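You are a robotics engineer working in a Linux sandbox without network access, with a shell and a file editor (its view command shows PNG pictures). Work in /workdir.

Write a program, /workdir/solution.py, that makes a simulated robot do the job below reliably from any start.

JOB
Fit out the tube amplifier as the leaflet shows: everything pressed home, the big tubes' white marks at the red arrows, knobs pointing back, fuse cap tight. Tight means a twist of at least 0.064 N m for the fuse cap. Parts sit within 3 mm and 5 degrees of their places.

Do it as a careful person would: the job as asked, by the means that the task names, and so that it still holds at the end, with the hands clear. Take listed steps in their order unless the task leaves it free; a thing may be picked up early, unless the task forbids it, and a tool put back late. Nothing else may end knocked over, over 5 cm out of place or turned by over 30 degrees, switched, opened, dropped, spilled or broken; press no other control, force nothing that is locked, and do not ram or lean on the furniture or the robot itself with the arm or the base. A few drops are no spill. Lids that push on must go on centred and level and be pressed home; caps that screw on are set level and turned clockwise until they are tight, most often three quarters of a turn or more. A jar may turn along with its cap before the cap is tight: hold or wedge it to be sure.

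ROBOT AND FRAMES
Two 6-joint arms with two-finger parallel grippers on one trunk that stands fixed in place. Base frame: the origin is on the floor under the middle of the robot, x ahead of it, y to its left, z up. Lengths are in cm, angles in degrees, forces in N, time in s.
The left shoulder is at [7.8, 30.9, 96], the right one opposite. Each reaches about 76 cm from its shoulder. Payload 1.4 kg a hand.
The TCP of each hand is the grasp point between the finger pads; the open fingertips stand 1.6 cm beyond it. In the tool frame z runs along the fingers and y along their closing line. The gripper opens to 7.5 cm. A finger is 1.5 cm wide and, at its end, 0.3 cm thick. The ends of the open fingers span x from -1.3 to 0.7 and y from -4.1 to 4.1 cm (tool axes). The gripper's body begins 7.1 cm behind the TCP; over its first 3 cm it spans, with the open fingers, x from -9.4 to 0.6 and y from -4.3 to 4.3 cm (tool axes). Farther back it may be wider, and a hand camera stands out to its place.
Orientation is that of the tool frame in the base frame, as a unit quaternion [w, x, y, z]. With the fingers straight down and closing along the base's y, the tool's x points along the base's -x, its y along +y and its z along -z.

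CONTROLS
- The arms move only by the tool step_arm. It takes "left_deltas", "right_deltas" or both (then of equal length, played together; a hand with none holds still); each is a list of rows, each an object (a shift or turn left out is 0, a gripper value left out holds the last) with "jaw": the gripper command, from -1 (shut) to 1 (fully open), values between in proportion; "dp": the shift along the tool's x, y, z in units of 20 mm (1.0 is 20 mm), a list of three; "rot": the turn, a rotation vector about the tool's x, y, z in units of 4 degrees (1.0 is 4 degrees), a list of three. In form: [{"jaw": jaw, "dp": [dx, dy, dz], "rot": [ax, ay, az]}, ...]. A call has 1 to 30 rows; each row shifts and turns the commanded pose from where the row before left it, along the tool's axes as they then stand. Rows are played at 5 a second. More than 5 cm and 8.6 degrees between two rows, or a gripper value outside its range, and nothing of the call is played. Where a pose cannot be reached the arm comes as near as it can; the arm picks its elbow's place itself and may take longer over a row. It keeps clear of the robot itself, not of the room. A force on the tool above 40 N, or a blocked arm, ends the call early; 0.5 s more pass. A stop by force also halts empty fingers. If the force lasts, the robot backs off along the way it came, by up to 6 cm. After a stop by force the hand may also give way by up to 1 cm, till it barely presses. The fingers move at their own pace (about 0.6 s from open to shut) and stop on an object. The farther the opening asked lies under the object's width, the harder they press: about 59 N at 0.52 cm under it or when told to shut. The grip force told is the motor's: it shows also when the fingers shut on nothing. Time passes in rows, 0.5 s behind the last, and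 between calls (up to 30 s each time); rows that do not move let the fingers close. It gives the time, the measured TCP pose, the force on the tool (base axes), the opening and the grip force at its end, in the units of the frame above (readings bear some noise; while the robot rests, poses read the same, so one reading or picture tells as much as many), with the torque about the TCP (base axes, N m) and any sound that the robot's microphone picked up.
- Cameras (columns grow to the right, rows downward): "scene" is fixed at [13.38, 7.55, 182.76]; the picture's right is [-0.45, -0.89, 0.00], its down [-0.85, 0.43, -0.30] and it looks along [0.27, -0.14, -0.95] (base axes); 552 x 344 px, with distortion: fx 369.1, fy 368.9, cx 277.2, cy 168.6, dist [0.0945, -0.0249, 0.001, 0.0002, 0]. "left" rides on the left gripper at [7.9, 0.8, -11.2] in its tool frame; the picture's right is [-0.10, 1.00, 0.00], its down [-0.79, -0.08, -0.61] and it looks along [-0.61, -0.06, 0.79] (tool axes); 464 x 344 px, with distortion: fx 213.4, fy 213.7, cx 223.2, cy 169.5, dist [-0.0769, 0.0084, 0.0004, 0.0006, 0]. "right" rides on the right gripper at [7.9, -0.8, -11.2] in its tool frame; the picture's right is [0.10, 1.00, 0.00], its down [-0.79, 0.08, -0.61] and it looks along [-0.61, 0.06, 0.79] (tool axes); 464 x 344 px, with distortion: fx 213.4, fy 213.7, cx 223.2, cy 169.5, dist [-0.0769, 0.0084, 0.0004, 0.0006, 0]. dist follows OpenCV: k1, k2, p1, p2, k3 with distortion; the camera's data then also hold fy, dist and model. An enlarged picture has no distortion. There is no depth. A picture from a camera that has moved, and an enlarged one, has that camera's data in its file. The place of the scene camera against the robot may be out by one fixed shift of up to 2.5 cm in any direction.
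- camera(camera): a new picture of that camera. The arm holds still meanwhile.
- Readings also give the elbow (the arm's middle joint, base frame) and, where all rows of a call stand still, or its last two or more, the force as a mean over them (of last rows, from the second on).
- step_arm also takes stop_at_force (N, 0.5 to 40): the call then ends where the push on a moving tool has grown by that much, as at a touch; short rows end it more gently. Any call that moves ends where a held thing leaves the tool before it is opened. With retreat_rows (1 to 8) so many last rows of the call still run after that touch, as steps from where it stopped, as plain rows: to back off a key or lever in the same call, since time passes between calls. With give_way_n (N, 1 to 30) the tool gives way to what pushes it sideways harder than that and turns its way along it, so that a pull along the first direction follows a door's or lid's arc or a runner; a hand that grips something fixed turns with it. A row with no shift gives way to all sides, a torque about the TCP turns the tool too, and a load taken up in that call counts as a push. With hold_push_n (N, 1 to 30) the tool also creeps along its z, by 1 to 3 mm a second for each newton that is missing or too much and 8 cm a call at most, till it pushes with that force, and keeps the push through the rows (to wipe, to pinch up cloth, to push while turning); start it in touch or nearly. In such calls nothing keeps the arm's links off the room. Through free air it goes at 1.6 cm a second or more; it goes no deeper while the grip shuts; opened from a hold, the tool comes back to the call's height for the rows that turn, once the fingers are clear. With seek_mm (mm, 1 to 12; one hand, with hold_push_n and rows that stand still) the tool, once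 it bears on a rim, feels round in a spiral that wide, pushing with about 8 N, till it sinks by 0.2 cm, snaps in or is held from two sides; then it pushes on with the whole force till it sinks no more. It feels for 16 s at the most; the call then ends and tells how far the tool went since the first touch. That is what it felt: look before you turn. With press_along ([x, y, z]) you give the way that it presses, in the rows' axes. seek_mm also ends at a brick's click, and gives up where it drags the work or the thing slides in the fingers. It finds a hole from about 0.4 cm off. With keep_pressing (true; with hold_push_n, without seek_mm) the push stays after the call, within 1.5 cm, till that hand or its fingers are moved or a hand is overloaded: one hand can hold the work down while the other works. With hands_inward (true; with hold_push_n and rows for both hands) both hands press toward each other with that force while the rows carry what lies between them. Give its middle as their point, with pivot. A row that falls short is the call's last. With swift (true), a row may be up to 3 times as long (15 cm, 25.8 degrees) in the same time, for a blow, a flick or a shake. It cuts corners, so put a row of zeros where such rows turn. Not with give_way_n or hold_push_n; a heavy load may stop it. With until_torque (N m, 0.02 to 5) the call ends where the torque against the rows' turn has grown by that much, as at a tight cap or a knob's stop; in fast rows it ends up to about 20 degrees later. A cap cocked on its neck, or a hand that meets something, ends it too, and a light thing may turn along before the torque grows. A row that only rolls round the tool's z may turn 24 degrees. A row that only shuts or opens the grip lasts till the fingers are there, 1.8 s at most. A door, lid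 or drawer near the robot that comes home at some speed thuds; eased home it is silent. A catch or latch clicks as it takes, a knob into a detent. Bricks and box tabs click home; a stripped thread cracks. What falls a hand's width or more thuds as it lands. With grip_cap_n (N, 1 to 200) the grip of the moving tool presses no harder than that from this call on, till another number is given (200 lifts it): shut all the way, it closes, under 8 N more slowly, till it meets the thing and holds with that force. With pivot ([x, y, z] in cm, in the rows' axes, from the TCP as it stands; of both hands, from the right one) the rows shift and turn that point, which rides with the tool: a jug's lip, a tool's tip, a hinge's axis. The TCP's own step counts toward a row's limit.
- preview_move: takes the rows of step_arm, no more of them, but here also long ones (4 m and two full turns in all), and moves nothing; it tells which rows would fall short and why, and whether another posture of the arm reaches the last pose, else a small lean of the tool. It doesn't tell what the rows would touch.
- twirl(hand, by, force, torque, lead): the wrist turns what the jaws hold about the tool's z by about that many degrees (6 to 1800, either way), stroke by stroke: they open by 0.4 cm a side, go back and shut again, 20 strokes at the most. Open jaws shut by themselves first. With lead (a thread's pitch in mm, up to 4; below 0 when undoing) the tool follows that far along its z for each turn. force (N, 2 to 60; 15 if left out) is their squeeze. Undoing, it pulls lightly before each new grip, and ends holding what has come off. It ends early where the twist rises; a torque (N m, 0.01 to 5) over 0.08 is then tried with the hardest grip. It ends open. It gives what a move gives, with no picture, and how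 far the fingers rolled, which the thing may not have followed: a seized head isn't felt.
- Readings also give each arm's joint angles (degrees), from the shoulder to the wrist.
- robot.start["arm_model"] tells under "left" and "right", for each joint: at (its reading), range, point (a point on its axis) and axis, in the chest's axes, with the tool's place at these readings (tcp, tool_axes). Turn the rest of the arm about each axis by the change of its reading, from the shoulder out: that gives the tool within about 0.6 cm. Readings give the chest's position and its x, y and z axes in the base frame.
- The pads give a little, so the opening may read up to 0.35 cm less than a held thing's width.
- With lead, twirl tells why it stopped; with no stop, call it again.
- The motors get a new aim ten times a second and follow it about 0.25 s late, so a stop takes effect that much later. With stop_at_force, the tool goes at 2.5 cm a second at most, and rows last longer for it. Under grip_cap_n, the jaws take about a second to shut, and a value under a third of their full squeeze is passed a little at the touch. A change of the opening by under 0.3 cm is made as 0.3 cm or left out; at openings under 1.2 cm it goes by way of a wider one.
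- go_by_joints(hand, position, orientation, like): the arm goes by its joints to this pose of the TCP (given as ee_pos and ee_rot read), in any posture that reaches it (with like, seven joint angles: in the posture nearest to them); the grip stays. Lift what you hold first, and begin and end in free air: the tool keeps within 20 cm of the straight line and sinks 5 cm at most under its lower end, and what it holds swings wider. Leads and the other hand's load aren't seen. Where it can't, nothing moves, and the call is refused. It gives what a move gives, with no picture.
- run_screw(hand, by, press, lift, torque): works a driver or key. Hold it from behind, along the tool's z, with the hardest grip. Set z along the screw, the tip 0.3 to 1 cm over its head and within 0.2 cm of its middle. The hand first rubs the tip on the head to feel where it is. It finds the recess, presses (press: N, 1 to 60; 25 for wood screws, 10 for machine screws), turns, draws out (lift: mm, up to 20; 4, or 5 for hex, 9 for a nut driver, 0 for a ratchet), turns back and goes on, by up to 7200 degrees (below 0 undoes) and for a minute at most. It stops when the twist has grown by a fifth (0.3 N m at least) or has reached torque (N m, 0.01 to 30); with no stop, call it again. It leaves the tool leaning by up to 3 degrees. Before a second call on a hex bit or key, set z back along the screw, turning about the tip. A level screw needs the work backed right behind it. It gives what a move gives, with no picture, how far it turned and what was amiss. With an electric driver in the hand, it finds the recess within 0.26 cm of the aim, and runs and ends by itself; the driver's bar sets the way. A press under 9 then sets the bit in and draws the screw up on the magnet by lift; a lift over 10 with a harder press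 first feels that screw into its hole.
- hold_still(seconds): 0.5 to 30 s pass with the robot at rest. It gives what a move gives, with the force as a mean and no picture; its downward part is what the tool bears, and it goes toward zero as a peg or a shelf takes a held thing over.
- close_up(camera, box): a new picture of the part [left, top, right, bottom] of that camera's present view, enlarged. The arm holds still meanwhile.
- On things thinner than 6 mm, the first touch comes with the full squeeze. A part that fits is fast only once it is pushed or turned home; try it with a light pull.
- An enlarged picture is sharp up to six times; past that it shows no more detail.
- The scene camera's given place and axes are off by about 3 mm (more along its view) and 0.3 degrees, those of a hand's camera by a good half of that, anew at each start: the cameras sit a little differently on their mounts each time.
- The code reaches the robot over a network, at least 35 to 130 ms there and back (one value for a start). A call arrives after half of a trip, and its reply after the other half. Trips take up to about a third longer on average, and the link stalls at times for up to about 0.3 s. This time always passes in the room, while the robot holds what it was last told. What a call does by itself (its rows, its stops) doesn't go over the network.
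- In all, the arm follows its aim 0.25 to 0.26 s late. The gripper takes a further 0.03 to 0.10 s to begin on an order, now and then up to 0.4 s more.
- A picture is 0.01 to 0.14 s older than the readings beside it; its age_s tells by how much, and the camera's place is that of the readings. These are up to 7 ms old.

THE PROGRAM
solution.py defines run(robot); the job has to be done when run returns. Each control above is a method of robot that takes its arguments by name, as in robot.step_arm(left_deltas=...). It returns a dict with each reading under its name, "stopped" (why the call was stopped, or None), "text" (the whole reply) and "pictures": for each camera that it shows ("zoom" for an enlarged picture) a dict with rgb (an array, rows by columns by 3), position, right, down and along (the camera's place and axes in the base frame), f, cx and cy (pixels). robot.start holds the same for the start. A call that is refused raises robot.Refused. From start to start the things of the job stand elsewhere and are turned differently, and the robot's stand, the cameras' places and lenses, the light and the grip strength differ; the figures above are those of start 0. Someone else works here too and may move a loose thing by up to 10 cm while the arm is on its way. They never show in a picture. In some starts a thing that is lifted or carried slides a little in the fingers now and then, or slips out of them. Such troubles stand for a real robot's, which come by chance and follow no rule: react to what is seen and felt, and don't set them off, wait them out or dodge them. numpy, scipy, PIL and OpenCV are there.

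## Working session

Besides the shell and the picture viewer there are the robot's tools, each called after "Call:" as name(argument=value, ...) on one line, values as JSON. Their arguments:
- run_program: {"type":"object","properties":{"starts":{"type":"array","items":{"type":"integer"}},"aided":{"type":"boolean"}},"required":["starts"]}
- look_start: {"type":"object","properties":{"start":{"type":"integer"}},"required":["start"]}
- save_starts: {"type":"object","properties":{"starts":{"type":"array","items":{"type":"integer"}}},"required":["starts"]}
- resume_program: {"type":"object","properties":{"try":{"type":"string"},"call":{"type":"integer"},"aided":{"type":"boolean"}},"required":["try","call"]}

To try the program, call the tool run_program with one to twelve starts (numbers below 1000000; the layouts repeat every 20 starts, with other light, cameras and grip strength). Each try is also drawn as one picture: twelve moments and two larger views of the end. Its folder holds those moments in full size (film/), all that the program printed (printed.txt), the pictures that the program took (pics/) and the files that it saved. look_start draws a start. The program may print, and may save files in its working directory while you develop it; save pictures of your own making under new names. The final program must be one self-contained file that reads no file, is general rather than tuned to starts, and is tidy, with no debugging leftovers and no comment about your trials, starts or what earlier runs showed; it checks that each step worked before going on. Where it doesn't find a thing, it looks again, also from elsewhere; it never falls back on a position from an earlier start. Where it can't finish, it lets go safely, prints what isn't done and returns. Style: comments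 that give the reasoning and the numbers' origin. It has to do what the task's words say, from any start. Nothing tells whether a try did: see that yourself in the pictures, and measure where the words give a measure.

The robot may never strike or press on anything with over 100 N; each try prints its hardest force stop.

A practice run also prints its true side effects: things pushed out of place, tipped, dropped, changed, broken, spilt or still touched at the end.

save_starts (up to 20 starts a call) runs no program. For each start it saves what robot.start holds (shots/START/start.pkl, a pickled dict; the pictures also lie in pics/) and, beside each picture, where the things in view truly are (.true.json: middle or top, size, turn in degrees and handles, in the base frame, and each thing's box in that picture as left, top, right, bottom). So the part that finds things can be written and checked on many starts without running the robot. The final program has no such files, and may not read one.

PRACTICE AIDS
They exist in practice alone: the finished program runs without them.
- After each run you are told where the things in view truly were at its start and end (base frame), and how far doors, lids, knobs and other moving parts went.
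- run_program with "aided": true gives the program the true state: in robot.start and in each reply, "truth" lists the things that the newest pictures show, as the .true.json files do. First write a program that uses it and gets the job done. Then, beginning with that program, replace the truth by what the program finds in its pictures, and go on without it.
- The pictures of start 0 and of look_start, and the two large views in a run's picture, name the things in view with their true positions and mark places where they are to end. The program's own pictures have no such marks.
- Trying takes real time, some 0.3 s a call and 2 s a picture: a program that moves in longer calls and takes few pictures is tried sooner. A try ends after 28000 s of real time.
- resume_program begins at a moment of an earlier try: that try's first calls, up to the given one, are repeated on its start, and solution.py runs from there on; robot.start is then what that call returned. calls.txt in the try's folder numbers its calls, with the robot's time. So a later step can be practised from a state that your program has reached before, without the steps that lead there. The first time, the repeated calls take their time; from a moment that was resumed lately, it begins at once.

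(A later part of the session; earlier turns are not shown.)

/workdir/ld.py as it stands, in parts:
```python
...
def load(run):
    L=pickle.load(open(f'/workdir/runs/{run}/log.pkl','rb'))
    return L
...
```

Call:
run_program(starts=[118,28,132,32,39,40,41,42,43,44], aided=true)

```text
start 118: the program ran to its end; ended at 458 s after 392 calls; force stops 0; side effects: ta output is still touched; picture: runs/032_start118/film.png
truly, at the start (base frame, cm): rectifier tube middle [53.0, 30.0, 79.6], turned -55.0 degrees; output tube middle [45.5, 22.5, 80.7], turned -140.0 degrees; output tube middle [45.5, 30.0, 80.7], turned -70.0 degrees; driver tube middle [59.5, -21.5, 78.6], turned -90.0 degrees; driver tube middle [59.5, -26.7, 78.6], turned -90.0 degrees; driver tube middle [59.5, -31.9, 78.6], turned -90.0 degrees; tube shield middle [52.0, -21.1, 78.4], turned -90.0 degrees; tube shield middle [52.0, -26.7, 78.4], turned -90.0 degrees; tube shield middle [52.0, -32.3, 78.4], turned -90.0 degrees; fuse cap middle [60.0, 24.0, 76.6], turned -90.0 degrees; pointer knob middle [43.7, -12.8, 76.4], turned -65.0 degrees; pointer knob middle [43.7, -18.6, 76.4], turned -130.0 degrees; pointer knob middle [43.7, -24.4, 76.4], turned -25.0 degrees
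truly, at the end (base frame, cm): rectifier tube middle [53.1, 30.0, 79.6], turned -55.0 degrees; output tube middle [56.5, 8.3, 87.3], turned -119.0 degrees; output tube middle [58.0, 0.0, 85.6], turned -89.0 degrees; driver tube middle [59.5, -21.5, 78.6], turned -90.0 degrees; driver tube middle [59.5, -26.7, 78.6], turned -90.0 degrees; driver tube middle [59.5, -31.9, 78.6], turned -90.0 degrees; tube shield middle [52.0, -21.1, 78.4], turned -90.0 degrees; tube shield middle [52.0, -26.7, 78.4], turned -90.0 degrees; tube shield middle [52.0, -32.3, 78.4], turned -90.0 degrees; fuse cap middle [60.0, 24.0, 76.6], turned -90.0 degrees; pointer knob middle [43.7, -12.8, 76.4], turned -65.0 degrees; pointer knob middle [43.7, -18.6, 76.4], turned -130.0 degrees; pointer knob middle [43.7, -24.4, 76.4], turned -25.0 degrees; pointer knob middle [43.7, -30.2, 76.4], turned -105.0 degrees; amplifier chassis middle [58.0, 0.0, 81.2], turned -90.0 degrees; amplifier kit board middle [55.0, 0.0, 75.7], turned -90.0 degrees
Stopped: the output tube has come down beside its place. Not fitted: output tube, rectifier tube, driver tube, driver tube, driver tube, shield, shield, shield, fuse, fuse cap, knob, knob, knob, knob.
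                       ~~~^~~~
TypeError: unsupported operand type(s) for -: 'float' and 'NoneType'

start 28: the program ran to its end; ended at 1090 s after 749 calls; force stops 0; side effects: none; picture: runs/032_start28/film.png
truly, at the start (base frame, cm): rectifier tube middle [53.0, 30.0, 79.6], turned -55.0 degrees; output tube middle [45.5, 22.5, 80.7], turned -140.0 degrees; output tube middle [45.5, 30.0, 80.7], turned -70.0 degrees; driver tube middle [59.5, -21.5, 78.6], turned -90.0 degrees; driver tube middle [59.5, -26.7, 78.6], turned -90.0 degrees; driver tube middle [59.5, -31.9, 78.6], turned -90.0 degrees; tube shield middle [52.0, -21.1, 78.4], turned -90.0 degrees; tube shield middle [52.0, -26.7, 78.4], turned -90.0 degrees; tube shield middle [52.0, -32.3, 78.4], turned -90.0 degrees; fuse cap middle [60.0, 24.0, 76.6], turned -90.0 degrees; pointer knob middle [43.7, -12.8, 76.4], turned -65.0 degrees; pointer knob middle [43.7, -18.6, 76.4], turned -130.0 degrees; pointer knob middle [43.7, -24.4, 76.4], turned -25.0 degrees; pointer knob middle [43.7, -30.2, 76.4], turned -105.0 degrees
truly, at the end (base frame, cm): rectifier tube middle [58.0, 13.0, 84.5], turned -90.0 degrees; output tube middle [58.1, 6.5, 85.6], turned -89.0 degrees; output tube middle [58.1, 0.0, 85.6], turned -91.0 degrees; tube shield middle [58.1, -12.5, 83.4], turned -90.0 degrees; tube shield middle [58.1, -6.5, 83.4], turned -90.0 degrees; tube shield middle [64.1, -12.5, 83.4], turned -90.0 degrees; fuse cap middle [51.4, 13.0, 83.0], turned -90.0 degrees; pointer knob middle [51.5, 4.5, 81.7], turned -90.0 degrees; pointer knob middle [51.5, -1.0, 81.7], turned -90.0 degrees; pointer knob middle [51.5, -6.5, 81.7], turned -90.0 degrees; pointer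 knob middle [51.5, -12.0, 81.7], turned -90.0 degrees
All parts are home and the fuse cap is tight.

start 132: the program ran to its end; ended at 1118 s after 739 calls; force stops 0; side effects: none; picture: runs/032_start132/film.png
truly, at the start (base frame, cm): cartridge fuse middle [53.5, 21.5, 77.0], turned -90.0 degrees; rectifier tube middle [53.0, 30.0, 79.6], turned -55.0 degrees; output tube middle [45.5, 22.5, 80.7], turned -140.0 degrees; output tube middle [45.5, 30.0, 80.7], turned -70.0 degrees; driver tube middle [59.5, -21.5, 78.6], turned -90.0 degrees; driver tube middle [59.5, -26.7, 78.6], turned -90.0 degrees; driver tube middle [59.5, -31.9, 78.6], turned -90.0 degrees; tube shield middle [52.0, -21.1, 78.4], turned -90.0 degrees; tube shield middle [52.0, -26.7, 78.4], turned -90.0 degrees; tube shield middle [52.0, -32.3, 78.4], turned -90.0 degrees; fuse cap middle [60.0, 24.0, 76.6], turned -90.0 degrees; pointer knob middle [43.7, -12.8, 76.4], turned -65.0 degrees; pointer knob middle [43.7, -18.6, 76.4], turned -130.0 degrees; pointer knob middle [43.7, -24.4, 76.4], turned -25.0 degrees; pointer knob middle [43.7, -30.2, 76.4], turned -105.0 degrees
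truly, at the end (base frame, cm): rectifier tube middle [58.1, 13.0, 84.5], turned -90.0 degrees; output tube middle [58.1, 6.5, 85.6], turned -91.0 degrees; output tube middle [58.1, 0.0, 85.6], turned -90.0 degrees; tube shield middle [58.1, -12.5, 83.4], turned -76.0 degrees; tube shield middle [58.1, -6.5, 83.4], turned -89.0 degrees; tube shield middle [64.1, -12.5, 83.4], turned -89.0 degrees; fuse cap middle [51.5, 13.0, 83.0], turned -89.0 degrees; pointer knob middle [51.5, 4.5, 81.7], turned -90.0 degrees; pointer knob middle [51.5, -1.0, 81.7], turned -90.0 degrees; pointer knob middle [51.5, -6.5, 81.7], turned -90.0 degrees; pointer knob middle [51.5, -12.0, 81.7], turned -90.0 degrees
All parts are home and the fuse cap is tight.

start 32: the program ran to its end; ended at 749 s after 506 calls; force stops 0; side effects: ta fuse cap is still touched; picture: runs/032_start32/film.png
truly, at the start (base frame, cm): rectifier tube middle [53.0, 30.0, 79.6], turned -55.0 degrees; output tube middle [45.5, 22.5, 80.7], turned -140.0 degrees; output tube middle [45.5, 30.0, 80.7], turned -70.0 degrees; driver tube middle [59.5, -21.5, 78.6], turned -90.0 degrees; driver tube middle [59.5, -26.7, 78.6], turned -90.0 degrees; driver tube middle [59.5, -31.9, 78.6], turned -90.0 degrees; tube shield middle [52.0, -21.1, 78.4], turned -90.0 degrees; tube shield middle [52.0, -26.7, 78.4], turned -90.0 degrees; tube shield middle [52.0, -32.3, 78.4], turned -90.0 degrees; fuse cap middle [60.0, 24.0, 76.6], turned -90.0 degrees; pointer knob middle [43.7, -12.8, 76.4], turned -65.0 degrees; pointer knob middle [43.7, -18.6, 76.4], turned -130.0 degrees; pointer knob middle [43.7, -24.4, 76.4], turned -25.0 degrees; pointer knob middle [43.7, -30.2, 76.4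], turned -105.0 degrees
truly, at the end (base frame, cm): cartridge fuse middle [51.5, 13.0, 82.0], turned -77.0 degrees; rectifier tube middle [58.0, 13.0, 84.5], turned -90.0 degrees; output tube middle [58.0, 6.5, 85.6], turned -89.0 degrees; output tube middle [58.0, 0.0, 85.6], turned -90.0 degrees; tube shield middle [58.0, -12.5, 83.4], turned -90.0 degrees; tube shield middle [58.1, -6.5, 83.5], turned -88.0 degrees; tube shield middle [64.0, -12.5, 83.4], turned -88.0 degrees; fuse cap middle [54.5, 24.7, 76.8], turned -74.0 degrees; pointer knob middle [43.7, -12.8, 76.4], turned -65.0 degrees; pointer knob middle [43.7, -18.6, 76.4], turned -130.0 degrees; pointer knob middle [43.7, -24.4, 76.4], turned -25.0 degrees; pointer knob middle [43.7, -30.2, 76.4], turned -105.0 degrees; amplifier kit board middle [55.0, 0.0, 75.7], turned -90.0 degrees; amplifier chassis middle [58.0, 0.0, 81.2], turned -90.0 degrees; yellow band t-shirt middle [71.2, 50.8, 78.0], its own corners (two of the hem, then the upper outer ends) [[75.4, 53.4, 74.6], [71.5, 49.7, 74.6], [59.9, 53.5, 74.6], [68.2, 54.4, 74.6]], the middle of its top edge [68.0, 52.9, 80.3], 16% lying open; amplifier leaflet middle [84.0, 0.0, 87.8], turned -90.0 degrees
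Stopped: a pose is out of reach. Not fitted: fuse cap, knob, knob, knob, knob.
The hands are not clear: a move was stopped (stopped in row 1 (left hand): the arm was blocked; the commanded pose is now the measured one).

start 39: the program ran to its end; ended at 1055 s after 728 calls; force stops 0; side effects: none; picture: runs/032_start39/film.png
truly, at the start (base frame, cm): rectifier tube middle [53.0, 30.0, 79.6], turned -55.0 degrees; output tube middle [45.5, 22.5, 80.7], turned -140.0 degrees; output tube middle [45.5, 30.0, 80.7], turned -70.0 degrees; driver tube middle [59.5, -21.5, 78.6], turned -90.0 degrees; driver tube middle [59.5, -26.7, 78.6], turned -90.0 degrees; driver tube middle [59.5, -31.9, 78.6], turned -90.0 degrees; tube shield middle [52.0, -21.1, 78.4], turned -90.0 degrees; tube shield middle [52.0, -26.7, 78.4], turned -90.0 degrees; tube shield middle [52.0, -32.3, 78.4], turned -90.0 degrees; fuse cap middle [60.0, 24.0, 76.6], turned -90.0 degrees; pointer knob middle [43.7, -12.8, 76.4], turned -65.0 degrees; pointer knob middle [43.7, -18.6, 76.4], turned -130.0 degrees; pointer knob middle [43.7, -24.4, 76.4], turned -25.0 degrees; pointer knob middle [43.7, -30.2, 76.4], turned -105.0 degrees; amplifier kit board middle [55.0, 0.0, 75.7], turned -90.0 degrees; amplifier chassis middle [58.0, 0.0, 81.2], turned -90.0 degrees
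truly, at the end (base frame, cm): rectifier tube middle [58.1, 13.0, 84.5], turned -89.0 degrees; output tube middle [58.1, 6.5, 85.6], turned -91.0 degrees; output tube middle [58.1, 0.0, 85.6], turned -91.0 degrees; tube shield middle [58.1, -12.5, 83.4], turned -90.0 degrees; tube shield middle [58.1, -6.5, 83.4], turned -91.0 degrees; tube shield middle [64.1, -12.5, 83.4], turned -90.0 degrees; fuse cap middle [51.5, 13.0, 83.0], turned -89.0 degrees; pointer knob middle [51.5, 4.5, 81.7], turned -89.0 degrees; pointer knob middle [51.5, -12.0, 81.7], turned -90.0 degrees; pointer knob middle [51.5, -1.0, 81.7], turned -90.0 degrees; pointer knob middle [51.5, -6.5, 81.7], turned -90.0 degrees
All parts are home and the fuse cap is tight.

start 40: the program ran to its end; ended at 1128 s after 736 calls; force stops 0; side effects: none; picture: runs/032_start40/film.png
truly, at the start (base frame, cm): rectifier tube middle [53.0, 30.0, 79.6], turned -55.0 degrees; output tube middle [45.5, 22.5, 80.7], turned -140.0 degrees; driver tube middle [59.5, -21.5, 78.6], turned -90.0 degrees; driver tube middle [59.5, -26.7, 78.6], turned -90.0 degrees; driver tube middle [59.5, -31.9, 78.6], turned -90.0 degrees; tube shield middle [52.0, -21.1, 78.4], turned -90.0 degrees; tube shield middle [52.0, -26.7, 78.4], turned -90.0 degrees; tube shield middle [52.0, -32.3, 78.4], turned -90.0 degrees; fuse cap middle [60.0, 24.0, 76.6], turned -90.0 degrees; pointer knob middle [43.7, -12.8, 76.4], turned -65.0 degrees; pointer knob middle [43.7, -18.6, 76.4], turned -130.0 degrees; pointer knob middle [43.7, -24.4, 76.4], turned -25.0 degrees; pointer knob middle [43.7, -30.2, 76.4], turned -105.0 degrees
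truly, at the end (base frame, cm): rectifier tube middle [58.1, 13.0, 84.5], turned -89.0 degrees; output tube middle [58.1, 6.5, 85.6], turned -89.0 degrees; output tube middle [58.1, 0.0, 85.6], turned -91.0 degrees; tube shield middle [58.1, -12.5, 83.4], turned -90.0 degrees; tube shield middle [58.1, -6.5, 83.4], turned -90.0 degrees; tube shield middle [64.1, -12.5, 83.4], turned -88.0 degrees; fuse cap middle [51.5, 13.0, 83.0], turned -80.0 degrees; pointer knob middle [51.5, -6.5, 81.7], turned -92.0 degrees; pointer knob middle [51.5, -1.0, 81.7], turned -90.0 degrees; pointer knob middle [51.5, 4.5, 81.7], turned -91.0 degrees; pointer knob middle [51.5, -12.0, 81.7], turned -89.0 degrees
All parts are home and the fuse cap is tight.

start 41: the program ran to its end; ended at 1187 s after 766 calls; force stops 0; side effects: none; picture: runs/032_start41/film.png
truly, at the start (base frame, cm): rectifier tube middle [53.0, 30.0, 79.6], turned -55.0 degrees; output tube middle [45.5, 22.5, 80.7], turned -140.0 degrees; output tube middle [45.5, 30.0, 80.7], turned -70.0 degrees; driver tube middle [59.5, -21.5, 78.6], turned -90.0 degrees; driver tube middle [59.5, -26.7, 78.6], turned -90.0 degrees; driver tube middle [59.5, -31.9, 78.6], turned -90.0 degrees; tube shield middle [52.0, -21.1, 78.4], turned -90.0 degrees; tube shield middle [52.0, -26.7, 78.4], turned -90.0 degrees; tube shield middle [52.0, -32.3, 78.4], turned -90.0 degrees; fuse cap middle [60.0, 24.0, 76.6], turned -90.0 degrees; pointer knob middle [43.7, -12.8, 76.4], turned -65.0 degrees; pointer knob middle [43.7, -18.6, 76.4], turned -130.0 degrees; pointer knob middle [43.7, -24.4, 76.4], turned -25.0 degrees; pointer knob middle [43.7, -30.2, 76.4], turned -105.0 degrees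; amplifier kit board middle [55.0, 0.0, 75.7], turned -90.0 degrees; amplifier chassis middle [58.0, 0.0, 81.2], turned -90.0 degrees
truly, at the end (base frame, cm): rectifier tube middle [58.1, 13.0, 84.5], turned -90.0 degrees; output tube middle [58.1, 6.5, 85.6], turned -91.0 degrees; output tube middle [58.1, 0.0, 85.6], turned -90.0 degrees; tube shield middle [58.1, -12.5, 83.4], turned -89.0 degrees; tube shield middle [58.1, -6.5, 83.4], turned -92.0 degrees; tube shield middle [64.1, -12.5, 83.4], turned -87.0 degrees; fuse cap middle [51.5, 13.0, 83.0], turned -95.0 degrees; pointer knob middle [51.5, -6.5, 81.7], turned -91.0 degrees; pointer knob middle [51.5, 4.5, 81.7], turned -90.0 degrees; pointer knob middle [51.5, -12.0, 81.7], turned -90.0 degrees; pointer knob middle [51.5, -1.0, 81.7], turned -90.0 degrees
All parts are home and the fuse cap is tight.

start 42: the program ran to its end; ended at 1138 s after 743 calls; force stops 0; side effects: none; picture: runs/032_start42/film.png
truly, at the start (base frame, cm): rectifier tube middle [53.0, 30.0, 79.6], turned -55.0 degrees; output tube middle [45.5, 22.5, 80.7], turned -140.0 degrees; output tube middle [45.5, 30.0, 80.7], turned -70.0 degrees; driver tube middle [59.5, -21.5, 78.6], turned -90.0 degrees; driver tube middle [59.5, -26.7, 78.6], turned -90.0 degrees; driver tube middle [59.5, -31.9, 78.6], turned -90.0 degrees; tube shield middle [52.0, -21.1, 78.4], turned -90.0 degrees; tube shield middle [52.0, -26.7, 78.4], turned -90.0 degrees; tube shield middle [52.0, -32.3, 78.4], turned -90.0 degrees; fuse cap middle [60.0, 24.0, 76.6], turned -90.0 degrees; pointer knob middle [43.7, -12.8, 76.4], turned -65.0 degrees; pointer knob middle [43.7, -18.6, 76.4], turned -130.0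 degrees; pointer knob middle [43.7, -24.4, 76.4], turned -25.0 degrees
truly, at the end (base frame, cm): rectifier tube middle [58.1, 13.0, 84.5], turned -90.0 degrees; output tube middle [58.1, 6.5, 85.6], turned -90.0 degrees; output tube middle [58.1, 0.0, 85.6], turned -90.0 degrees; tube shield middle [58.0, -12.5, 83.4], turned -92.0 degrees; tube shield middle [58.0, -6.5, 83.4], turned -91.0 degrees; tube shield middle [64.0, -12.5, 83.4], turned -89.0 degrees; fuse cap middle [51.5, 13.0, 83.0], turned -90.0 degrees; pointer knob middle [51.4, -6.5, 81.7], turned -91.0 degrees; pointer knob middle [51.5, 4.5, 81.7], turned -90.0 degrees; pointer knob middle [51.4, -12.0, 81.7], turned -90.0 degrees; pointer knob middle [51.5, -1.0, 81.7], turned -91.0 degrees
All parts are home and the fuse cap is tight.

start 43: the program ran to its end; ended at 1094 s after 746 calls; force stops 0; side effects: none; picture: runs/032_start43/film.png
truly, at the start (base frame, cm): rectifier tube middle [53.0, 30.0, 79.6], turned -55.0 degrees; output tube middle [45.5, 22.5, 80.7], turned -140.0 degrees; output tube middle [45.5, 30.0, 80.7], turned -70.0 degrees; driver tube middle [59.5, -21.5, 78.6], turned -90.0 degrees; driver tube middle [59.5, -26.7, 78.6], turned -90.0 degrees; driver tube middle [59.5, -31.9, 78.6], turned -90.0 degrees; tube shield middle [52.0, -21.1, 78.4], turned -90.0 degrees; tube shield middle [52.0, -26.7, 78.4], turned -90.0 degrees; tube shield middle [52.0, -32.3, 78.4], turned -90.0 degrees; fuse cap middle [60.0, 24.0, 76.6], turned -90.0 degrees; pointer knob middle [43.7, -12.8, 76.4], turned -65.0 degrees; pointer knob middle [43.7, -18.6, 76.4], turned -130.0 degrees; pointer knob middle [43.7, -24.4, 76.4], turned -25.0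 degrees; pointer knob middle [43.7, -30.2, 76.4], turned -105.0 degrees
truly, at the end (base frame, cm): rectifier tube middle [58.1, 13.0, 84.5], turned -90.0 degrees; output tube middle [58.1, 6.5, 85.6], turned -90.0 degrees; output tube middle [58.1, 0.0, 85.6], turned -90.0 degrees; tube shield middle [58.1, -12.5, 83.4], turned -89.0 degrees; tube shield middle [58.1, -6.5, 83.4], turned -90.0 degrees; tube shield middle [64.1, -12.5, 83.4], turned -90.0 degrees; fuse cap middle [51.5, 13.0, 83.0], turned -90.0 degrees; pointer knob middle [51.5, 4.5, 81.7], turned -89.0 degrees; pointer knob middle [51.5, -12.0, 81.7], turned -89.0 degrees; pointer knob middle [51.5, -6.5, 81.7], turned -90.0 degrees; pointer knob middle [51.5, -1.0, 81.7], turned -93.0 degrees
All parts are home and the fuse cap is tight.

start 44: the program ran to its end; ended at 1144 s after 773 calls; force stops 0; side effects: none; picture: runs/032_start44/film.png
truly, at the start (base frame, cm): rectifier tube middle [53.0, 30.0, 79.6], turned -55.0 degrees; output tube middle [45.5, 22.5, 80.7], turned -140.0 degrees; output tube middle [45.5, 30.0, 80.7], turned -70.0 degrees; driver tube middle [59.5, -21.5, 78.6], turned -90.0 degrees; driver tube middle [59.5, -26.7, 78.6], turned -90.0 degrees; driver tube middle [59.5, -31.9, 78.6], turned -90.0 degrees; tube shield middle [52.0, -21.1, 78.4], turned -90.0 degrees; tube shield middle [52.0, -26.7, 78.4], turned -90.0 degrees; tube shield middle [52.0, -32.3, 78.4], turned -90.0 degrees; fuse cap middle [60.0, 24.0, 76.6], turned -90.0 degrees; pointer knob middle [43.7, -12.8, 76.4], turned -65.0 degrees; pointer knob middle [43.7, -18.6, 76.4], turned -130.0 degrees; pointer knob middle [43.7, -24.4, 76.4], turned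 -25.0 degrees; pointer knob middle [43.7, -30.2, 76.4], turned -105.0 degrees
truly, at the end (base frame, cm): rectifier tube middle [58.0, 13.0, 84.5], turned -88.0 degrees; output tube middle [58.0, 6.5, 85.6], turned -90.0 degrees; output tube middle [58.0, 0.0, 85.6], turned -89.0 degrees; tube shield middle [58.0, -12.5, 83.4], turned -90.0 degrees; tube shield middle [58.0, -6.5, 83.4], turned -90.0 degrees; tube shield middle [64.0, -12.5, 83.4], turned -90.0 degrees; fuse cap middle [51.4, 13.0, 83.0], turned -88.0 degrees; pointer knob middle [51.4, 4.5, 81.7], turned -89.0 degrees; pointer knob middle [51.4, -12.0, 81.7], turned -90.0 degrees; pointer knob middle [51.4, -1.0, 81.7], turned -90.0 degrees; pointer knob middle [51.4, -6.5, 81.7], turned -90.0 degrees
All parts are home and the fuse cap is tight.
```

```bash
cd /workdir; cat tv.sh; grep -n "=====\|TROUBLE" runs/032_start118/trace.txt | cut -c1-150; W=170 ./tv.sh 032_start118 95 215
```

```text
#!/bin/bash
# tv.sh run from to : trace between clock times
grep -E '^ *[0-9]+\.[0-9] ' /workdir/runs/$1/trace.txt | awk -v a=$2 -v b=$3 '$1>=a && $1<=b' | sed 's/stopped in row [0-9]* (.* hand): //; s/; the commanded pose is now the measured one//; s/ | raw.*//; s/  */ /g' | cut -c1-${W:-150}
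1:  14.5 ===== output tube (0.0, 0.0) call 8
57: 111.7 ===== output tube (0.0, 6.5) call 111
71: 162.9 TROUBLE enter the output tube has come down beside its place
74: 166.3 ===== output tube (0.0, 6.5) call 148
102: 254.6 TROUBLE enter the output tube has come down beside its place
106: 257.9 ===== output tube (0.0, 6.5) call 224
112: 277.5 TROUBLE enter the output tube has come down beside its place
115: 280.9 ===== output tube (0.0, 6.5) call 245
133: 341.6 TROUBLE enter the output tube has come down beside its place
136: 345.0 ===== output tube (0.0, 6.5) call 299
158: 418.3 TROUBLE enter the output tube has come down beside its place
161: 421.6 ===== output tube (0.0, 6.5) call 360
171: 454.5 TROUBLE enter the output tube has come down beside its place
 97.5 aim [-0.1 0.03 -0.08] F [ 0.7 -0.4 8.6]
 99.0 aim [-0.18 0.04 -0.11] F [-0.7 0.5 9. ]
 101.2 !! 101 None snap 20
 102.9 aim [ 0.01 -0.41 -0.04] F [-1.2 2.4 6.5]
 105.4 bore [-0.01 -0.4 0.07] F [-2.1 1.3 -0.1]
 105.4 pressed True slip [-0. -0.02 0.01]
 107.0 aim [ 0.05 -0.48 0.13] F [ 2.4 -0.3 1.1]
 111.7 RESYNC [ 0.09 1.81 -5.06 3.75 0.13 -0.38]
 111.7 inspect output tube True sh 0.87/352 [0.2] M [0.01 0.01 0.09] y-179.8 t0.1 err [ 0.01 0.02 -0.05] yaw -0.8 tilt 0
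 111.7 ===== output tube (0.0, 6.5) call 111
 111.7 choose ('[-12.49 22.48 -4.73] y130.2 t0.2', 'left', (-70, 50, 180.0))
 120.0 inspect output tube True sh 0.88/250 [0.9] - [-12.47 22.48 -4.74] y130.2 t0.3 err [0.02 0. 0.02] yaw 0.2 tilt 0
 120.0 inspect fuse True sh 0.88/53 [2.6] - [-4.46 21.52 -4.92] y0.0 t0.2 err [0.04 0.02 0.04] tyaw -90.0 tilt 0
 126.4 inspect output tube True sh 0.83/270 [1.5] M [-12.45 22.48 -4.76] y130.3 t0.4 err [0.02 0.02 0. ] yaw 0.3 tilt 0
 137.1 taken 3.06 inside [3.43 0.05 2.85]
 146.0 look True sh 0.95/143 inn [-0.14 -0.39 0.08 0.01 -0.27 -0.5 ]
 146.0 watch sh 0.49/125 [None, None] [] - [0.93 5.75 5.77] y179.6 t3.0 err [-0.32 0.25 4.22] yaw -5.4 tilt 3
 153.8 RESYNC [ 0.05 0.68 0.82 4.29 0.18 -0.25]
 153.8 watch sh 0.52/133 [None, None] [] - [2.09 5.54 4.52] y-179.8 t5.8 err [-0.37 0.37 4.15] yaw -4.8 tilt 4
 159.6 land [ 1.92 -1.02 4.29] F [-0.1 -1.2 6. ]
 161.3 !! 145 the arm was blocked None 
 161.3 aim [ 2.41 -1.26 4.83] F [ 0.6 -0.8 0.1]
 162.9 aim [ 2.13 -1.11 4.56] F [ 0.1 -0.2 0.8]
 162.9 TROUBLE enter the output tube has come down beside its place
 162.9 RECOVER
 164.6 aim [ 2.12 -1.09 4.55] F [1.4 0.8 0.2]
 166.3 ===== output tube (0.0, 6.5) call 148
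 168.6 RESYNC [ 0.15 -0.93 0.12 -1.62 0.32 0.13]
 171.4 watch sh 0.53/154 [None, 0.56] SLID [34.9, 6.6] - [1.81 5.7 2.03] y-179.2 t16.4 err [ 0.39 -0.11 1.58] yaw -4.2 tilt 1
 178.5 watch sh 0.39/109 [None, None] SLID [] - [0.33 6.33 2.52] y-179.9 t0.7 err [ 0.87 -0.36 1.28] yaw -4.9 tilt 18
 184.4 land [ 0.39 -0.12 2.48] F [0.1 1.3 3.9]
 185.8 aim [ 0.31 -0.11 2.38] F [-1.9 -0.9 6.4]
 187.5 aim [ 0.4 -0.15 2.57] F [1. 0. 0.4]
 192.2 watch sh 0.52/133 [None, None] SLID [] - [0.06 6.34 2.52] y179.9 t0.8 err [ 0.89 -0.34 1.28] yaw -4.1 tilt 18
 197.9 land [ 0.24 -0.23 2.41] F [-2.3 0.5 2.7]
 199.2 aim [ 0.15 -0.19 2.26] F [-3.3 1. 6.6]
 200.9 aim [ 0.23 -0.21 2.47] F [-0.8 0.1 -1.2]
 205.6 watch sh 0.50/135 [None, None] SLID [] - [-0.02 6.41 2.52] y180.0 t0.7 err [ 0.82 -0.36 1.28] yaw -4.0 tilt 18
 211.4 land [ 0.11 -0.08 2.42] F [-1.9 0.7 4.3]
 212.6 aim [ 0.07 -0.04 2.27] F [-1.2 0.4 8.3]
 214.3 aim [ 0.19 -0.09 2.5 ] F [ 0.2 -0.5 0.1]
```

```bash
cd /workdir && grep -n "===== fuse" runs/032_start32/trace.txt | cut -c1-150 | head -3; awk '/===== fuse cap/{f=1} f' runs/032_start32/trace.txt | cut -c1-180 | head -50
```

```text
224: 619.0 ===== fuse (-6.6, 13.0) call 427
236: 664.5 ===== fuse cap (-6.6, 13.0) call 458
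251: 725.0 ===== fuse cap (-6.6, 13.0) call 495
 664.5 ===== fuse cap (-6.6, 13.0) call 458
 664.5 choose ('[ 1.98 24.   -4.92] y-0.0 t0.2', 'left', (-40, 35, np.float64(-0.02351007108878706)))
 671.0 inspect fuse cap True sh 0.84/54 [1.3] - [ 1.98 24.03 -4.92] y-0.0 t0.2 err [-0.03  0.03  0.04] tyaw -90.0 tilt 0
 676.2 inspect fuse cap True sh 0.92/60 [1.1] - [ 1.98 24.05 -4.94] y-0.0 t0.2 err [-0.02  0.05  0.02] tyaw -90.0 tilt 0
 681.1 taken 2.0 inside [ 1.03 -0.02  1.96]
 689.5 watch sh 0.75/50   [0.5] - [-6.4  13.08  5.81] y-0.2 t0.8 err [-0.01 -0.02 -0.03] tyaw -90.0 tilt 1 | raw [-0.03  0.03  0.02  0.04  0.03  0.  ]
 694.8 watch sh 0.74/49   [0.4] - [-6.77 13.14  3.42] y0.1 t0.4 err [ 0.04  0.03 -0.02] tyaw -90.0 tilt 1 | raw [-0.02  0.02  0.01  0.03  0.01  0.  ]
 702.6  aim [-0.08  0.21  1.9 ] F [-1.4  0.1 -0.7]
 708.8  aim [-0.08  0.15  1.99] F [-1.4  0.   0.1]
 715.0 watch sh 0.69/44  SLID [14.0, 1.7] - [-6.44 12.84  3.24] y1.2 t16.3 err [ 0.1  -0.04 -0.05] tyaw -78.0 tilt 20 | raw [ 0.01 -0.01 -0.01 -0.05 -0.05  0.03]
 723.3  aim [ 1.71 -0.47  2.82] F [-0.3  0.7 -0.2]
 723.3 TROUBLE hook_on a pose is out of reach
 723.3 RECOVER
 725.0  aim [ 2.57 -0.86  4.54] F [-1.3  1.   1.5]
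 725.0 TROUBLE recover a pose is out of reach
 725.0 ===== fuse cap (-6.6, 13.0) call 495
 725.0 TROUBLE fit a pose is out of reach
 725.0 RECOVER
 726.7  aim [ 2.74 -0.94  5.29] F [-0.4 -0.1  1.6]
 726.7 TROUBLE recover a pose is out of reach
 726.7 ===== fuse cap (-6.6, 13.0) call 496
 726.7 TROUBLE fit a pose is out of reach
 726.7 RECOVER
 728.3  aim [ 2.87 -1.    5.53] F [-0.5 -0.3  0.2]
 728.3 TROUBLE recover a pose is out of reach
 728.3 ===== fuse cap (-6.6, 13.0) call 497
 728.3 TROUBLE fit a pose is out of reach
 728.3 RECOVER
 730.0  aim [ 2.89 -1.01  5.61] F [ 0.2 -0.3 -0.2]
 730.0 TROUBLE recover a pose is out of reach
 730.0 ===== fuse cap (-6.6, 13.0) call 498
 730.0 TROUBLE fit a pose is out of reach
 730.0 RECOVER
 731.7  aim [ 2.89 -1.02  5.61] F [-1.   0.1  0.9]
 731.7 TROUBLE recover a pose is out of reach
 731.7 ===== fuse cap (-6.6, 13.0) call 499
 731.7 TROUBLE fit a pose is out of reach
 731.7 RECOVER
 733.4  aim [ 2.9  -1.02  5.61] F [ 0.2 -0.2 -0.6]
 733.4 TROUBLE recover a pose is out of reach
 739.6 !! 501 stopped in row 12 (left hand): the arm was blocked; the commanded pose is now the measured one None 
 739.6 TROUBLE set_down a move was stopped (stopped in row 12 (left hand): the arm was blocked; the commanded pose is now the measured one)
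 739.6 RECOVER
 741.3  aim [ 4.54 10.86  2.05] F [-12.6   1.1  -3.5]
 741.3 TROUBLE recover a pose is out of reach
 743.4 !! 503 stopped in row 4 (left hand): the arm was blocked; the commanded pose is now the measured one None 
 743.4 TROUBLE set_down a move was stopped (stopped in row 4 (left hand): the arm was blocked; the commanded pose is now the measured one)
 743.4 RECOVER
 744.1 !! 504 stopped in row 1 (left hand): the arm was blocked; the commanded pose is now the measured one None 
 744.1  aim [ 1.98 11.6  -5.11] F [-20.    1.7  11.8]
```

```bash
cd /workdir && cat tk.py; python3 - <<'E'
from ld import load
import numpy as np
np.set_printoptions(precision=1,suppress=True,linewidth=200)
L=load('032_start118')
for n,k,o in L:
    if n=='step_arm' and 124<o['clock']<147:
        t=[x for x in o['truth'] if x['name']=='output tube' and abs(x['centre'][1])>1] if isinstance(o.get('truth'),list) else []
        print(o['clock'],len(k['left_deltas']),o['left_ee_pos'],o['left_gripper_width'],o['left_gripper_force'],o['left_wrist_force'],[(x['centre'],x['tilt']) for x in t if x['centre'][1]<27],o.get('heard'))
L=load('032_start32')
print(L[0][2]['arm_model']['left']['range'])
for n,k,o in L:
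    if n=='step_arm' and 681<o['clock']<727:
        t=[x for x in o['truth'] if x['name']=='fuse cap'] if isinstance(o.get('truth'),list) else []
        print(o['clock'],len(k['left_deltas']),o['left_ee_pos'],o['left_joint angles'],o['left_wrist_force'],[(x['centre'],x['tilt']) for x in t],[x for x in o if 'reach' in x])
E
```

```text
import pickle,sys,numpy as np
run,name,a,b=sys.argv[1],sys.argv[2],float(sys.argv[3]),float(sys.argv[4]); side=sys.argv[5] if len(sys.argv)>5 else 'right'
L=pickle.load(open(f'runs/{run}/log.pkl','rb'))
for n,k,r in L:
    if 'clock' in r and a<=r['clock']<=b and side+'_ee_pos' in r:
        p=np.array(r[side+'_ee_pos']); T=sorted([t for t in r.get('truth') or [] if name in t['name']],key=lambda t:np.linalg.norm(t['centre']-p))
        print(r['clock'],n[:5],p,r[side+'_gripper_width'],r[side+'_gripper_force'],T and (T[0]['centre'],T[0]['yaw'],T[0]['tilt']))
126.4 9 [45.15, 22.33, 80.02] 4.28 0.2 [-0.9, 0.2, 0.1] [([45.5, 22.5, 80.7], 0)] None
130.1 11 [45.48, 22.35, 80.16] 4.28 0.0 [-0.3, 0.2, 0.5] [([45.5, 22.5, 80.7], 0)] None
133.0 11 [45.52, 22.34, 80.11] 4.28 0.1 [-0.1, -0.3, -0.3] [([45.5, 22.5, 80.7], 0)] None
135.8 11 [45.31, 22.29, 79.83] 4.28 0.1 [-0.8, -0.8, 0.3] [([45.5, 22.5, 80.7], 0)] None
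137.1 2 [45.32, 22.32, 79.84] 3.06 55.2 [-0.9, 0.7, 0.1] [([45.4, 22.4, 80.7], 0)] None
139.4 8 [45.23, 22.35, 83.3] 2.92 55.5 [-0.1, -0.6, 0.0] [([45.3, 22.3, 81.7], 2)] None
146.0 20 [58.79, 5.47, 90.79] 2.88 55.0 [0.3, 1.2, 3.5] [([59.0, 5.6, 87.0], 3)] None
[[-148.0, 173.0], [-88.0, 118.0], [0.0, 0.0], [2.0, 175.0], [-88.0, 88.0], [2.0, 178.0], [-118.0, 118.0]]
681.1 2 [59.85, 24.29, 77.42] [1.5, 55.9, 0.0, 72.6, 24.8, 67.4, -31.1] [0.4, 0.5, 0.4] [([60.0, 24.0, 76.6], 0)] []
683.4 8 [59.96, 24.29, 80.82] [1.5, 52.5, 0.0, 70.8, 29.7, 67.4, -31.1] [1.1, -0.1, -0.6] [([60.1, 24.0, 80.0], 0)] []
689.5 18 [51.4, 13.51, 88.05] [16.3, 30.9, 0.0, 91.5, 26.3, 74.8, -17.6] [-0.4, 0.5, 0.6] [([51.6, 13.1, 87.4], 1)] []
692.4 7 [51.1, 13.42, 85.76] [16.5, 32.8, 0.0, 93.7, 23.1, 74.9, -17.2] [0.0, -0.1, 0.7] [([51.3, 13.1, 85.1], 0)] []
694.8 9 [51.08, 13.52, 85.74] [16.4, 32.8, 0.0, 93.7, 23.3, 74.9, -17.2] [0.1, 0.5, -0.3] [([51.2, 13.1, 85.0], 1)] []
697.7 7 [51.61, 13.04, 84.41] [18.4, 43.7, 0.0, 75.4, 41.5, 79.6, -17.8] [-1.3, 0.6, -0.4] [([51.7, 12.8, 83.6], 12)] []
701.0 13 [51.3, 13.57, 84.23] [18.1, 43.9, 0.0, 75.2, 42.7, 80.1, -17.9] [-0.1, -1.5, 2.4] [([51.3, 13.1, 83.4], 9)] []
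702.6 5 [51.49, 13.41, 84.34] [18.2, 43.9, 0.0, 75.1, 42.3, 79.9, -17.9] [-1.4, 0.1, -0.7] [([51.3, 13.1, 83.4], 9)] []
705.1 9 [51.2, 13.65, 84.29] [16.3, 34.4, 0.0, 94.6, 21.0, 75.0, -17.2] [0.9, 0.4, 3.1] [([51.1, 13.2, 83.4], 20)] []
707.1 7 [51.15, 13.7, 84.2] [16.2, 34.5, 0.0, 94.6, 21.2, 75.1, -17.3] [-1.6, -0.5, 2.9] [([51.1, 13.2, 83.4], 20)] []
708.8 5 [51.17, 13.62, 84.26] [16.3, 34.5, 0.0, 94.5, 21.1, 74.9, -17.3] [-1.4, 0.0, 0.1] [([51.1, 13.2, 83.4], 20)] []
710.9 6 [51.31, 13.6, 84.97] [16.3, 34.1, 0.0, 93.3, 22.8, 74.9, -17.3] [0.6, 0.0, -1.2] [([51.2, 13.2, 84.1], 20)] []
712.6 5 [51.31, 13.35, 85.74] [16.5, 33.1, 0.0, 93.4, 22.9, 74.8, -17.1] [0.9, -0.4, -0.5] [([51.3, 13.1, 84.9], 21)] []
715.0 9 [51.23, 13.44, 85.65] [16.4, 33.2, 0.0, 93.4, 23.2, 74.8, -17.2] [0.8, 0.0, 0.1] [([51.2, 13.1, 84.8], 20)] []
718.4 8 [51.97, 12.79, 84.27] [20.5, 70.7, 0.0, 24.2, 81.6, 85.6, -16.9] [3.3, -1.3, -1.1] [([52.6, 12.5, 84.3], 5)] []
721.6 13 [52.6, 12.86, 84.43] [20.3, 72.4, 0.0, 20.4, 82.6, 86.1, -17.1] [1.0, -0.6, 3.1] [([52.6, 12.5, 83.7], 6)] []
723.3 5 [53.43, 12.38, 85.55] [20.5, 72.7, 0.0, 17.1, 82.9, 86.0, -17.1] [-0.3, 0.7, -0.2] [([52.7, 12.5, 83.8], 6)] []
725.0 5 [54.2, 12.04, 87.27] [20.6, 71.7, 0.0, 15.1, 82.8, 85.9, -17.1] [-1.3, 1.0, 1.5] [([52.8, 12.4, 84.0], 7)] []
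726.7 5 [54.34, 12.0, 88.0] [20.5, 70.8, 0.0, 15.0, 82.7, 85.8, -17.1] [-0.4, -0.1, 1.6] [([54.5, 11.7, 86.9], 2)] []
```

```bash
cd /workdir; cat > t47.py <<'E'
import pickle,sys,glob,numpy as np
from scipy.spatial.transform import Rotation as Ro
np.set_printoptions(precision=1,suppress=True)
n=0
for f in sorted(glob.glob('runs/02[3-6]_*/log.pkl')+glob.glob('runs/03[12]_*/log.pkl')):
    L=pickle.load(open(f,'rb')); prev={}
    for name,k,r in L:
        if name!='step_arm' or not isinstance(r.get('truth'),list): continue
        s='left' if 'left_deltas' in k else 'right'
        if r[s+'_gripper_force']<25: prev.pop(s,None); continue
        p=np.array(r[s+'_ee_pos']); w,x,y,z=r[s+'_ee_rot']; R=Ro.from_quat([x,y,z,w]).as_matrix()
        T=[t for t in r['truth'] if any(q in t['name'] for q in('tube','fuse','knob'))]
        if not T: continue
        if s in prev: T=[t for t in T if t['name']==prev[s][0]] or T
        t=min(T,key=lambda t:np.linalg.norm((t['centre']-p)*[1,1,.5])); c=R.T@(t['centre']-p)
        if s not in prev: n+=1
        elif t['name']==prev[s][0] and np.linalg.norm(c-prev[s][1])>.75 and abs(prev[s][4])<6 and abs(r[s+'_wrist_force'][2])<6 and 'hold_push_n' not in k:
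            print(f[5:-8],r['clock'],t['name'],'call',prev[s][2]+1,'d',R@(c-prev[s][1]),'tilt',t['tilt'],'w',prev[s][3],r[s+'_gripper_width'])
        prev[s]=(t['name'],c,prev[s][2]+1 if s in prev else 0,r[s+'_gripper_width'],r[s+'_wrist_force'][2])
print(n,'holds')
E
timeout 560 python3 t47.py | head -50; grep -h " watch " runs/03[12]_*/trace.txt | grep -c "None\]\|raw None"; grep " watch " runs/03[12]_*/trace.txt | grep "raw None" | cut -d: -f1 | uniq -c; grep -h " watch " runs/03[12]_*/trace.txt | wc -l
```

```text
023_start18 332.5 driver tube call 2 d [ 0.3 -0.9  0.1] tilt 0 w 1.9 1.9
023_start18 457.7 tube shield call 2 d [ 0.1 -0.8 -0.3] tilt 2 w 2.45 2.45
023_start18 518.6 tube shield call 2 d [ 0.2 -0.8 -0.4] tilt 1 w 2.38 2.38
023_start18 960.7 pointer knob call 2 d [ 0.4 -1.1 -0.4] tilt 0 w 1.97 1.97
023_start18 1312.0 pointer knob call 2 d [ 0.4 -1.1 -0.2] tilt 1 w 2.01 2.01
024_start1 97.1 output tube call 2 d [ 0.1  1.2 -0.6] tilt 2 w 3.15 3.15
024_start1 151.1 output tube call 2 d [ 0.3  0.8 -1.1] tilt 1 w 2.9 2.9
024_start1 719.5 fuse cap call 1 d [-1.3  0.8  0.2] tilt 0 w 1.99 1.99
024_start1 737.5 fuse cap call 1 d [-1.2  0.8  0.2] tilt 0 w 1.99 1.99
024_start1 755.4 fuse cap call 1 d [-1.3  0.8  0.1] tilt 0 w 1.97 1.97
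024_start1 773.0 fuse cap call 1 d [-1.3  0.8  0.2] tilt 0 w 1.99 1.99
024_start1 791.1 fuse cap call 1 d [-1.2  0.8  0.2] tilt 0 w 1.99 1.99
024_start1 808.8 fuse cap call 1 d [-1.2  0.8  0.1] tilt 0 w 1.97 1.97
024_start1 826.9 fuse cap call 1 d [-1.3  0.8  0.2] tilt 0 w 1.99 2.02
024_start1 844.6 fuse cap call 1 d [-1.3  0.8  0.2] tilt 0 w 1.99 1.99
024_start1 862.2 fuse cap call 1 d [-1.3  0.7  0.1] tilt 0 w 1.97 1.97
024_start1 879.8 fuse cap call 1 d [-1.   0.2  0.2] tilt 0 w 1.99 2.02
024_start1 897.7 fuse cap call 1 d [-1.3  0.7  0.1] tilt 0 w 1.99 2.02
024_start18 467.3 tube shield call 2 d [ 0.2 -0.8 -0.4] tilt 1 w 2.38 2.38
024_start18 845.1 pointer knob call 2 d [-0.  -0.7 -0.3] tilt 1 w 2.01 2.01
024_start18 922.7 pointer knob call 2 d [ 0.3 -1.  -0.3] tilt 2 w 1.97 1.97
024_start18 1067.8 pointer knob call 2 d [ 0.3 -0.8 -0.1] tilt 1 w 2.01 2.01
024_start7 59.2 output tube call 2 d [ 0.2  0.8 -0.5] tilt 1 w 3.15 3.15
024_start7 117.2 output tube call 2 d [-0.1  0.5 -0.6] tilt 1 w 2.88 2.88
024_start7 690.5 fuse cap call 1 d [-0.7  0.4 -0.1] tilt 0 w 2.02 2.02
024_start7 708.4 fuse cap call 1 d [-0.7  0.4 -0.1] tilt 0 w 2.0 2.0
024_start7 725.9 fuse cap call 1 d [-0.7  0.4 -0.1] tilt 0 w 1.98 1.98
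024_start7 743.3 fuse cap call 1 d [-0.7  0.4 -0.1] tilt 0 w 2.0 2.0
024_start7 760.9 fuse cap call 1 d [-0.7  0.3 -0.1] tilt 0 w 1.98 1.98
024_start7 778.3 fuse cap call 1 d [-0.7  0.4 -0.2] tilt 0 w 1.98 1.98
024_start7 795.8 fuse cap call 1 d [-0.7  0.4 -0. ] tilt 0 w 2.0 2.0
024_start7 813.0 fuse cap call 1 d [-0.7  0.4 -0.1] tilt 0 w 1.98 1.98
024_start7 831.1 fuse cap call 1 d [-0.7  0.3 -0.2] tilt 0 w 2.0 1.98
024_start7 848.7 fuse cap call 1 d [-0.7  0.4 -0.2] tilt 0 w 2.0 2.0
024_start7 1074.9 pointer knob call 2 d [ 0.3 -0.7 -0.1] tilt 0 w 1.95 1.95
025_start20 1017.2 pointer knob call 2 d [ 0.3 -1.  -0.3] tilt 1 w 1.94 1.94
025_start22 66.3 output tube call 2 d [ 0.1  1.  -0.5] tilt 2 w 3.06 3.06
025_start22 123.3 output tube call 2 d [ 0.5  0.8 -0.6] tilt 1 w 3.04 3.01
025_start22 660.4 fuse cap call 1 d [-0.9  1.2 -0.3] tilt 0 w 2.0 2.0
025_start22 677.7 fuse cap call 1 d [-1.   1.3 -0.3] tilt 0 w 1.98 1.98
025_start22 695.0 fuse cap call 1 d [-1.   1.2 -0.3] tilt 0 w 2.0 2.0
025_start22 712.3 fuse cap call 1 d [-0.9  1.2 -0.3] tilt 0 w 2.0 2.0
025_start22 729.6 fuse cap call 1 d [-1.   1.3 -0.3] tilt 0 w 2.0 2.0
025_start22 746.9 fuse cap call 1 d [-1.   1.3 -0.3] tilt 0 w 2.0 2.0
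025_start22 764.4 fuse cap call 1 d [-1.   1.2 -0.2] tilt 0 w 2.0 2.0
025_start22 781.9 fuse cap call 1 d [-1.   1.3 -0.3] tilt 0 w 1.98 1.98
025_start22 799.4 fuse cap call 1 d [-1.   1.2 -0.4] tilt 0 w 2.0 2.0
025_start22 816.7 fuse cap call 1 d [-0.9  1.  -0.3] tilt 0 w 2.0 2.0
025_start23 144.8 output tube call 2 d [-0.1 -0.1  0.8] tilt 1 w 2.9 2.9
025_start23 310.3 driver tube call 2 d [ 0.3 -0.7 -0.2] tilt 1 w 1.93 1.93
28
      2 runs/031_start114/trace.txt
      1 runs/031_start145/trace.txt
      2 runs/031_start36/trace.txt
     21 runs/032_start118/trace.txt
      1 runs/032_start42/trace.txt
      1 runs/032_start43/trace.txt
688
```

```bash
cd /workdir && timeout 560 python3 t47.py | awk '{gsub(/[\[\]]/," ")} /holds/{print} {for(i=1;i<=NF;i++) if($i=="d" && $(i+3)<-0.85) print}' | head -20; for f in runs/03[12]_*/trace.txt; do awk -v f=$f '/=====/{k=$3; s=0} /SLID/&&!s{s=1; print substr(f,6,13),k,$0} /raw None/&&f!~/032_start118/{print substr(f,6,13),k,$0}' $f | sed 's/ | raw.*//; s/  */ /g' | cut -c1-170; done
```

```text
024_start1 151.1 output tube call 2 d   0.3  0.8 -1.1  tilt 1 w 2.9 2.9
025_start26 54.4 output tube call 1 d  -0.2  0.1 -1.3  tilt 2 w 2.86 2.83
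026_start36 112.7 output tube call 1 d   0.3 -0.7 -2.2  tilt 13 w 2.92 2.89
031_start32 445.6 tube shield call 2 d  -0.4 -0.2 -1.3  tilt 2 w 2.44 2.44
031_start38 464.2 tube shield call 3 d  -0.5 -0.4 -1.   tilt 0 w 2.45 2.45
032_start118 139.4 output tube call 1 d  -0.  -0.1 -2.5  tilt 2 w 3.06 2.92
032_start118 146.0 output tube call 2 d   0.   0.2 -2.2  tilt 3 w 2.92 2.88
032_start32 723.3 fuse cap call 16 d  -0.8  0.5 -1.   tilt 6 w 1.97 1.97
032_start32 725.0 fuse cap call 17 d  -0.8  0.3 -1.5  tilt 7 w 1.97 1.97
032_start32 739.6 fuse cap call 23 d  -1.5  0.4 -2.   tilt 11 w 1.97 1.97
032_start41 130.7 output tube call 2 d   0.2  0.8 -1.   tilt 1 w 2.9 2.9
032_start43 115.5 output tube call 1 d  -0.  -0.1 -1.7  tilt 1 w 2.9 2.88
821 holds
031_start114/ fuse 635.8 watch sh 0.50/39 [0.84, None] [0.5] - [-6.64 13.08 2.67] y0.3 t1.5 err [-0.1 0.05 -0.07] tyaw -90.0 tilt 2
031_start114/ knob 987.6 watch sh 0.42/34 [0.82, None] [1.6] - [-6.64 -1.15 4.03] y0.1 t1.1 err [-0.05 0.17 -0.11] yaw 1.1 tilt 1
031_start118/ driver 375.2 watch sh 0.91/30 [0.78, 0.88] SLID [40.4, 5.6] - [-0.14 -6.76 -1.55] y0.0 t3.2 err [-0.14 -0.14 -2.8 ] tyaw -85.0 tilt 2
031_start132/ driver 318.6 watch sh 0.72/43 SLID [9.6, 1.5] - [-0.63 -7.06 3.36] y0.1 t13.1 err [ 0.17 0.15 -0.05] tyaw -92.0 tilt 2
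031_start145/ fuse 651.1 watch sh 0.55/48 [0.72, None] [2.8] - [-6.67 13.1 2.84] y0.2 t0.3 err [-0.16 0.11 -0. ] tyaw -94.0 tilt 3
031_start36/t fuse 593.0 watch sh 0.44/23 [0.66, None] [1.3] - [-6.57 12.98 2.78] y0.1 t2.2 err [-0.13 0.03 -0.06] tyaw -92.0 tilt 3
031_start36/t fuse 605.0 watch sh 0.48/25 [None, None] [] - [-6.57 12.93 2.77] y-0.1 t0.3 err [-0.07 0.03 -0.07] tyaw -92.0 tilt 1
032_start118/ output 171.4 watch sh 0.53/154 [None, 0.56] SLID [34.9, 6.6] - [1.81 5.7 2.03] y-179.2 t16.4 err [ 0.39 -0.11 1.58] yaw -4.2 tilt 1
032_start118/ output 261.5 watch sh 0.54/142 [None, None] SLID [] - [0.11 6.49 4.37] y179.9 t0.2 err [ 1.49 -0.61 1.43] yaw -6.1 tilt 2
032_start118/ output 284.5 watch sh 0.48/144 [None, None] SLID [] - [-0.08 6.31 4.14] y179.8 t0.3 err [ 1.54 -0.6 1.4 ] yaw -6.2 tilt 3
032_start118/ output 348.6 watch sh 0.49/123 [None, None] SLID [] - [-0.28 6.52 3.95] y179.8 t0.8 err [ 1.88 -0.81 1.51] yaw -6.2 tilt 8
032_start118/ output 425.2 watch sh 0.45/123 [None, None] SLID [] - [-0.08 6.75 3.79] y-179.6 t0.8 err [ 0.99 -1.57 1.65] yaw 29.4 tilt 5
032_start32/t fuse 715.0 watch sh 0.69/44 SLID [14.0, 1.7] - [-6.44 12.84 3.24] y1.2 t16.3 err [ 0.1 -0.04 -0.05] tyaw -78.0 tilt 20
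032_start42/t knob 998.5 watch sh 0.47/41 [0.79, None] [1.2] - [-6.83 -1.04 4.1 ] y0.2 t1.0 err [-0.03 0.08 -0.04] yaw 1.2 tilt 1
032_start43/t output 121.5 watch sh 0.89/308 [0.55, 0.85] SLID [27.4, 3.4] M [0.01 6.64 2.48] y173.1 t0.9 err [-0.12 0.09 0.04] yaw -0.9 tilt 2
032_start43/t knob 941.4 watch sh 0.54/43 [0.78, None] [1.6] - [-6.21 -1.38 3.98] y0.0 t2.2 err [-0.03 0.05 -0.06] yaw 3.0 tilt 2
032_start44/t rectifier 204.2 watch sh 0.74/223 [0.76, 0.7] SLID [8.7, 1.0] M [-0.05 14.08 3.52] y-176.6 t2.6 err [-0.07 0.1 -0.02] yaw 0.4 tilt 3
```

```bash
cd /workdir && cat sh.py | head -40; python3 sh.py 032_start118 3 1 watch:146 watch:153.8 2>&1 | tail -2
```

```text
"""sh.py run tag:clock ... : draws the notes' close-ups with the model at the noted pose"""
exec(open('dv.py').read())
KN={k.name:k for k in KINDS.values()}
run=sys.argv[1]; L=load(run); cur=[]; ims=[]; lab=[]
for n,k,o in L[1:]:
    if n in('camera','close_up'):
        p=list(o['pictures'].values())[0]; cur.append(p)
    if n=='note':
        if any(k['tag']==a.split(':')[0] and abs(k['clock']-float(a.split(':')[1]))<.06 for a in sys.argv[4:]):
            for p in cur[-2:]:
                s=Shot(dict(p,rgb=rgb(p))); cv=covered_for(run,k)
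                if k['tag']=='look': e=kit_model(k['camera'],k['posts'],cv)(np.zeros(9),None)[0]
                else: e=part_model(KN[k['kind']],k['pose'],View(k['camera'],k['posts'],cv if k['tag']=='inspect' else None),True)(np.zeros(6),None)[0]
                ims.append(draw(s,e)); lab.append('%s %.1f'%(k['tag'],k['clock']))
        cur=[]
sheet(ims,'v/a.png',int(sys.argv[2]),float(sys.argv[3]),lab)
```

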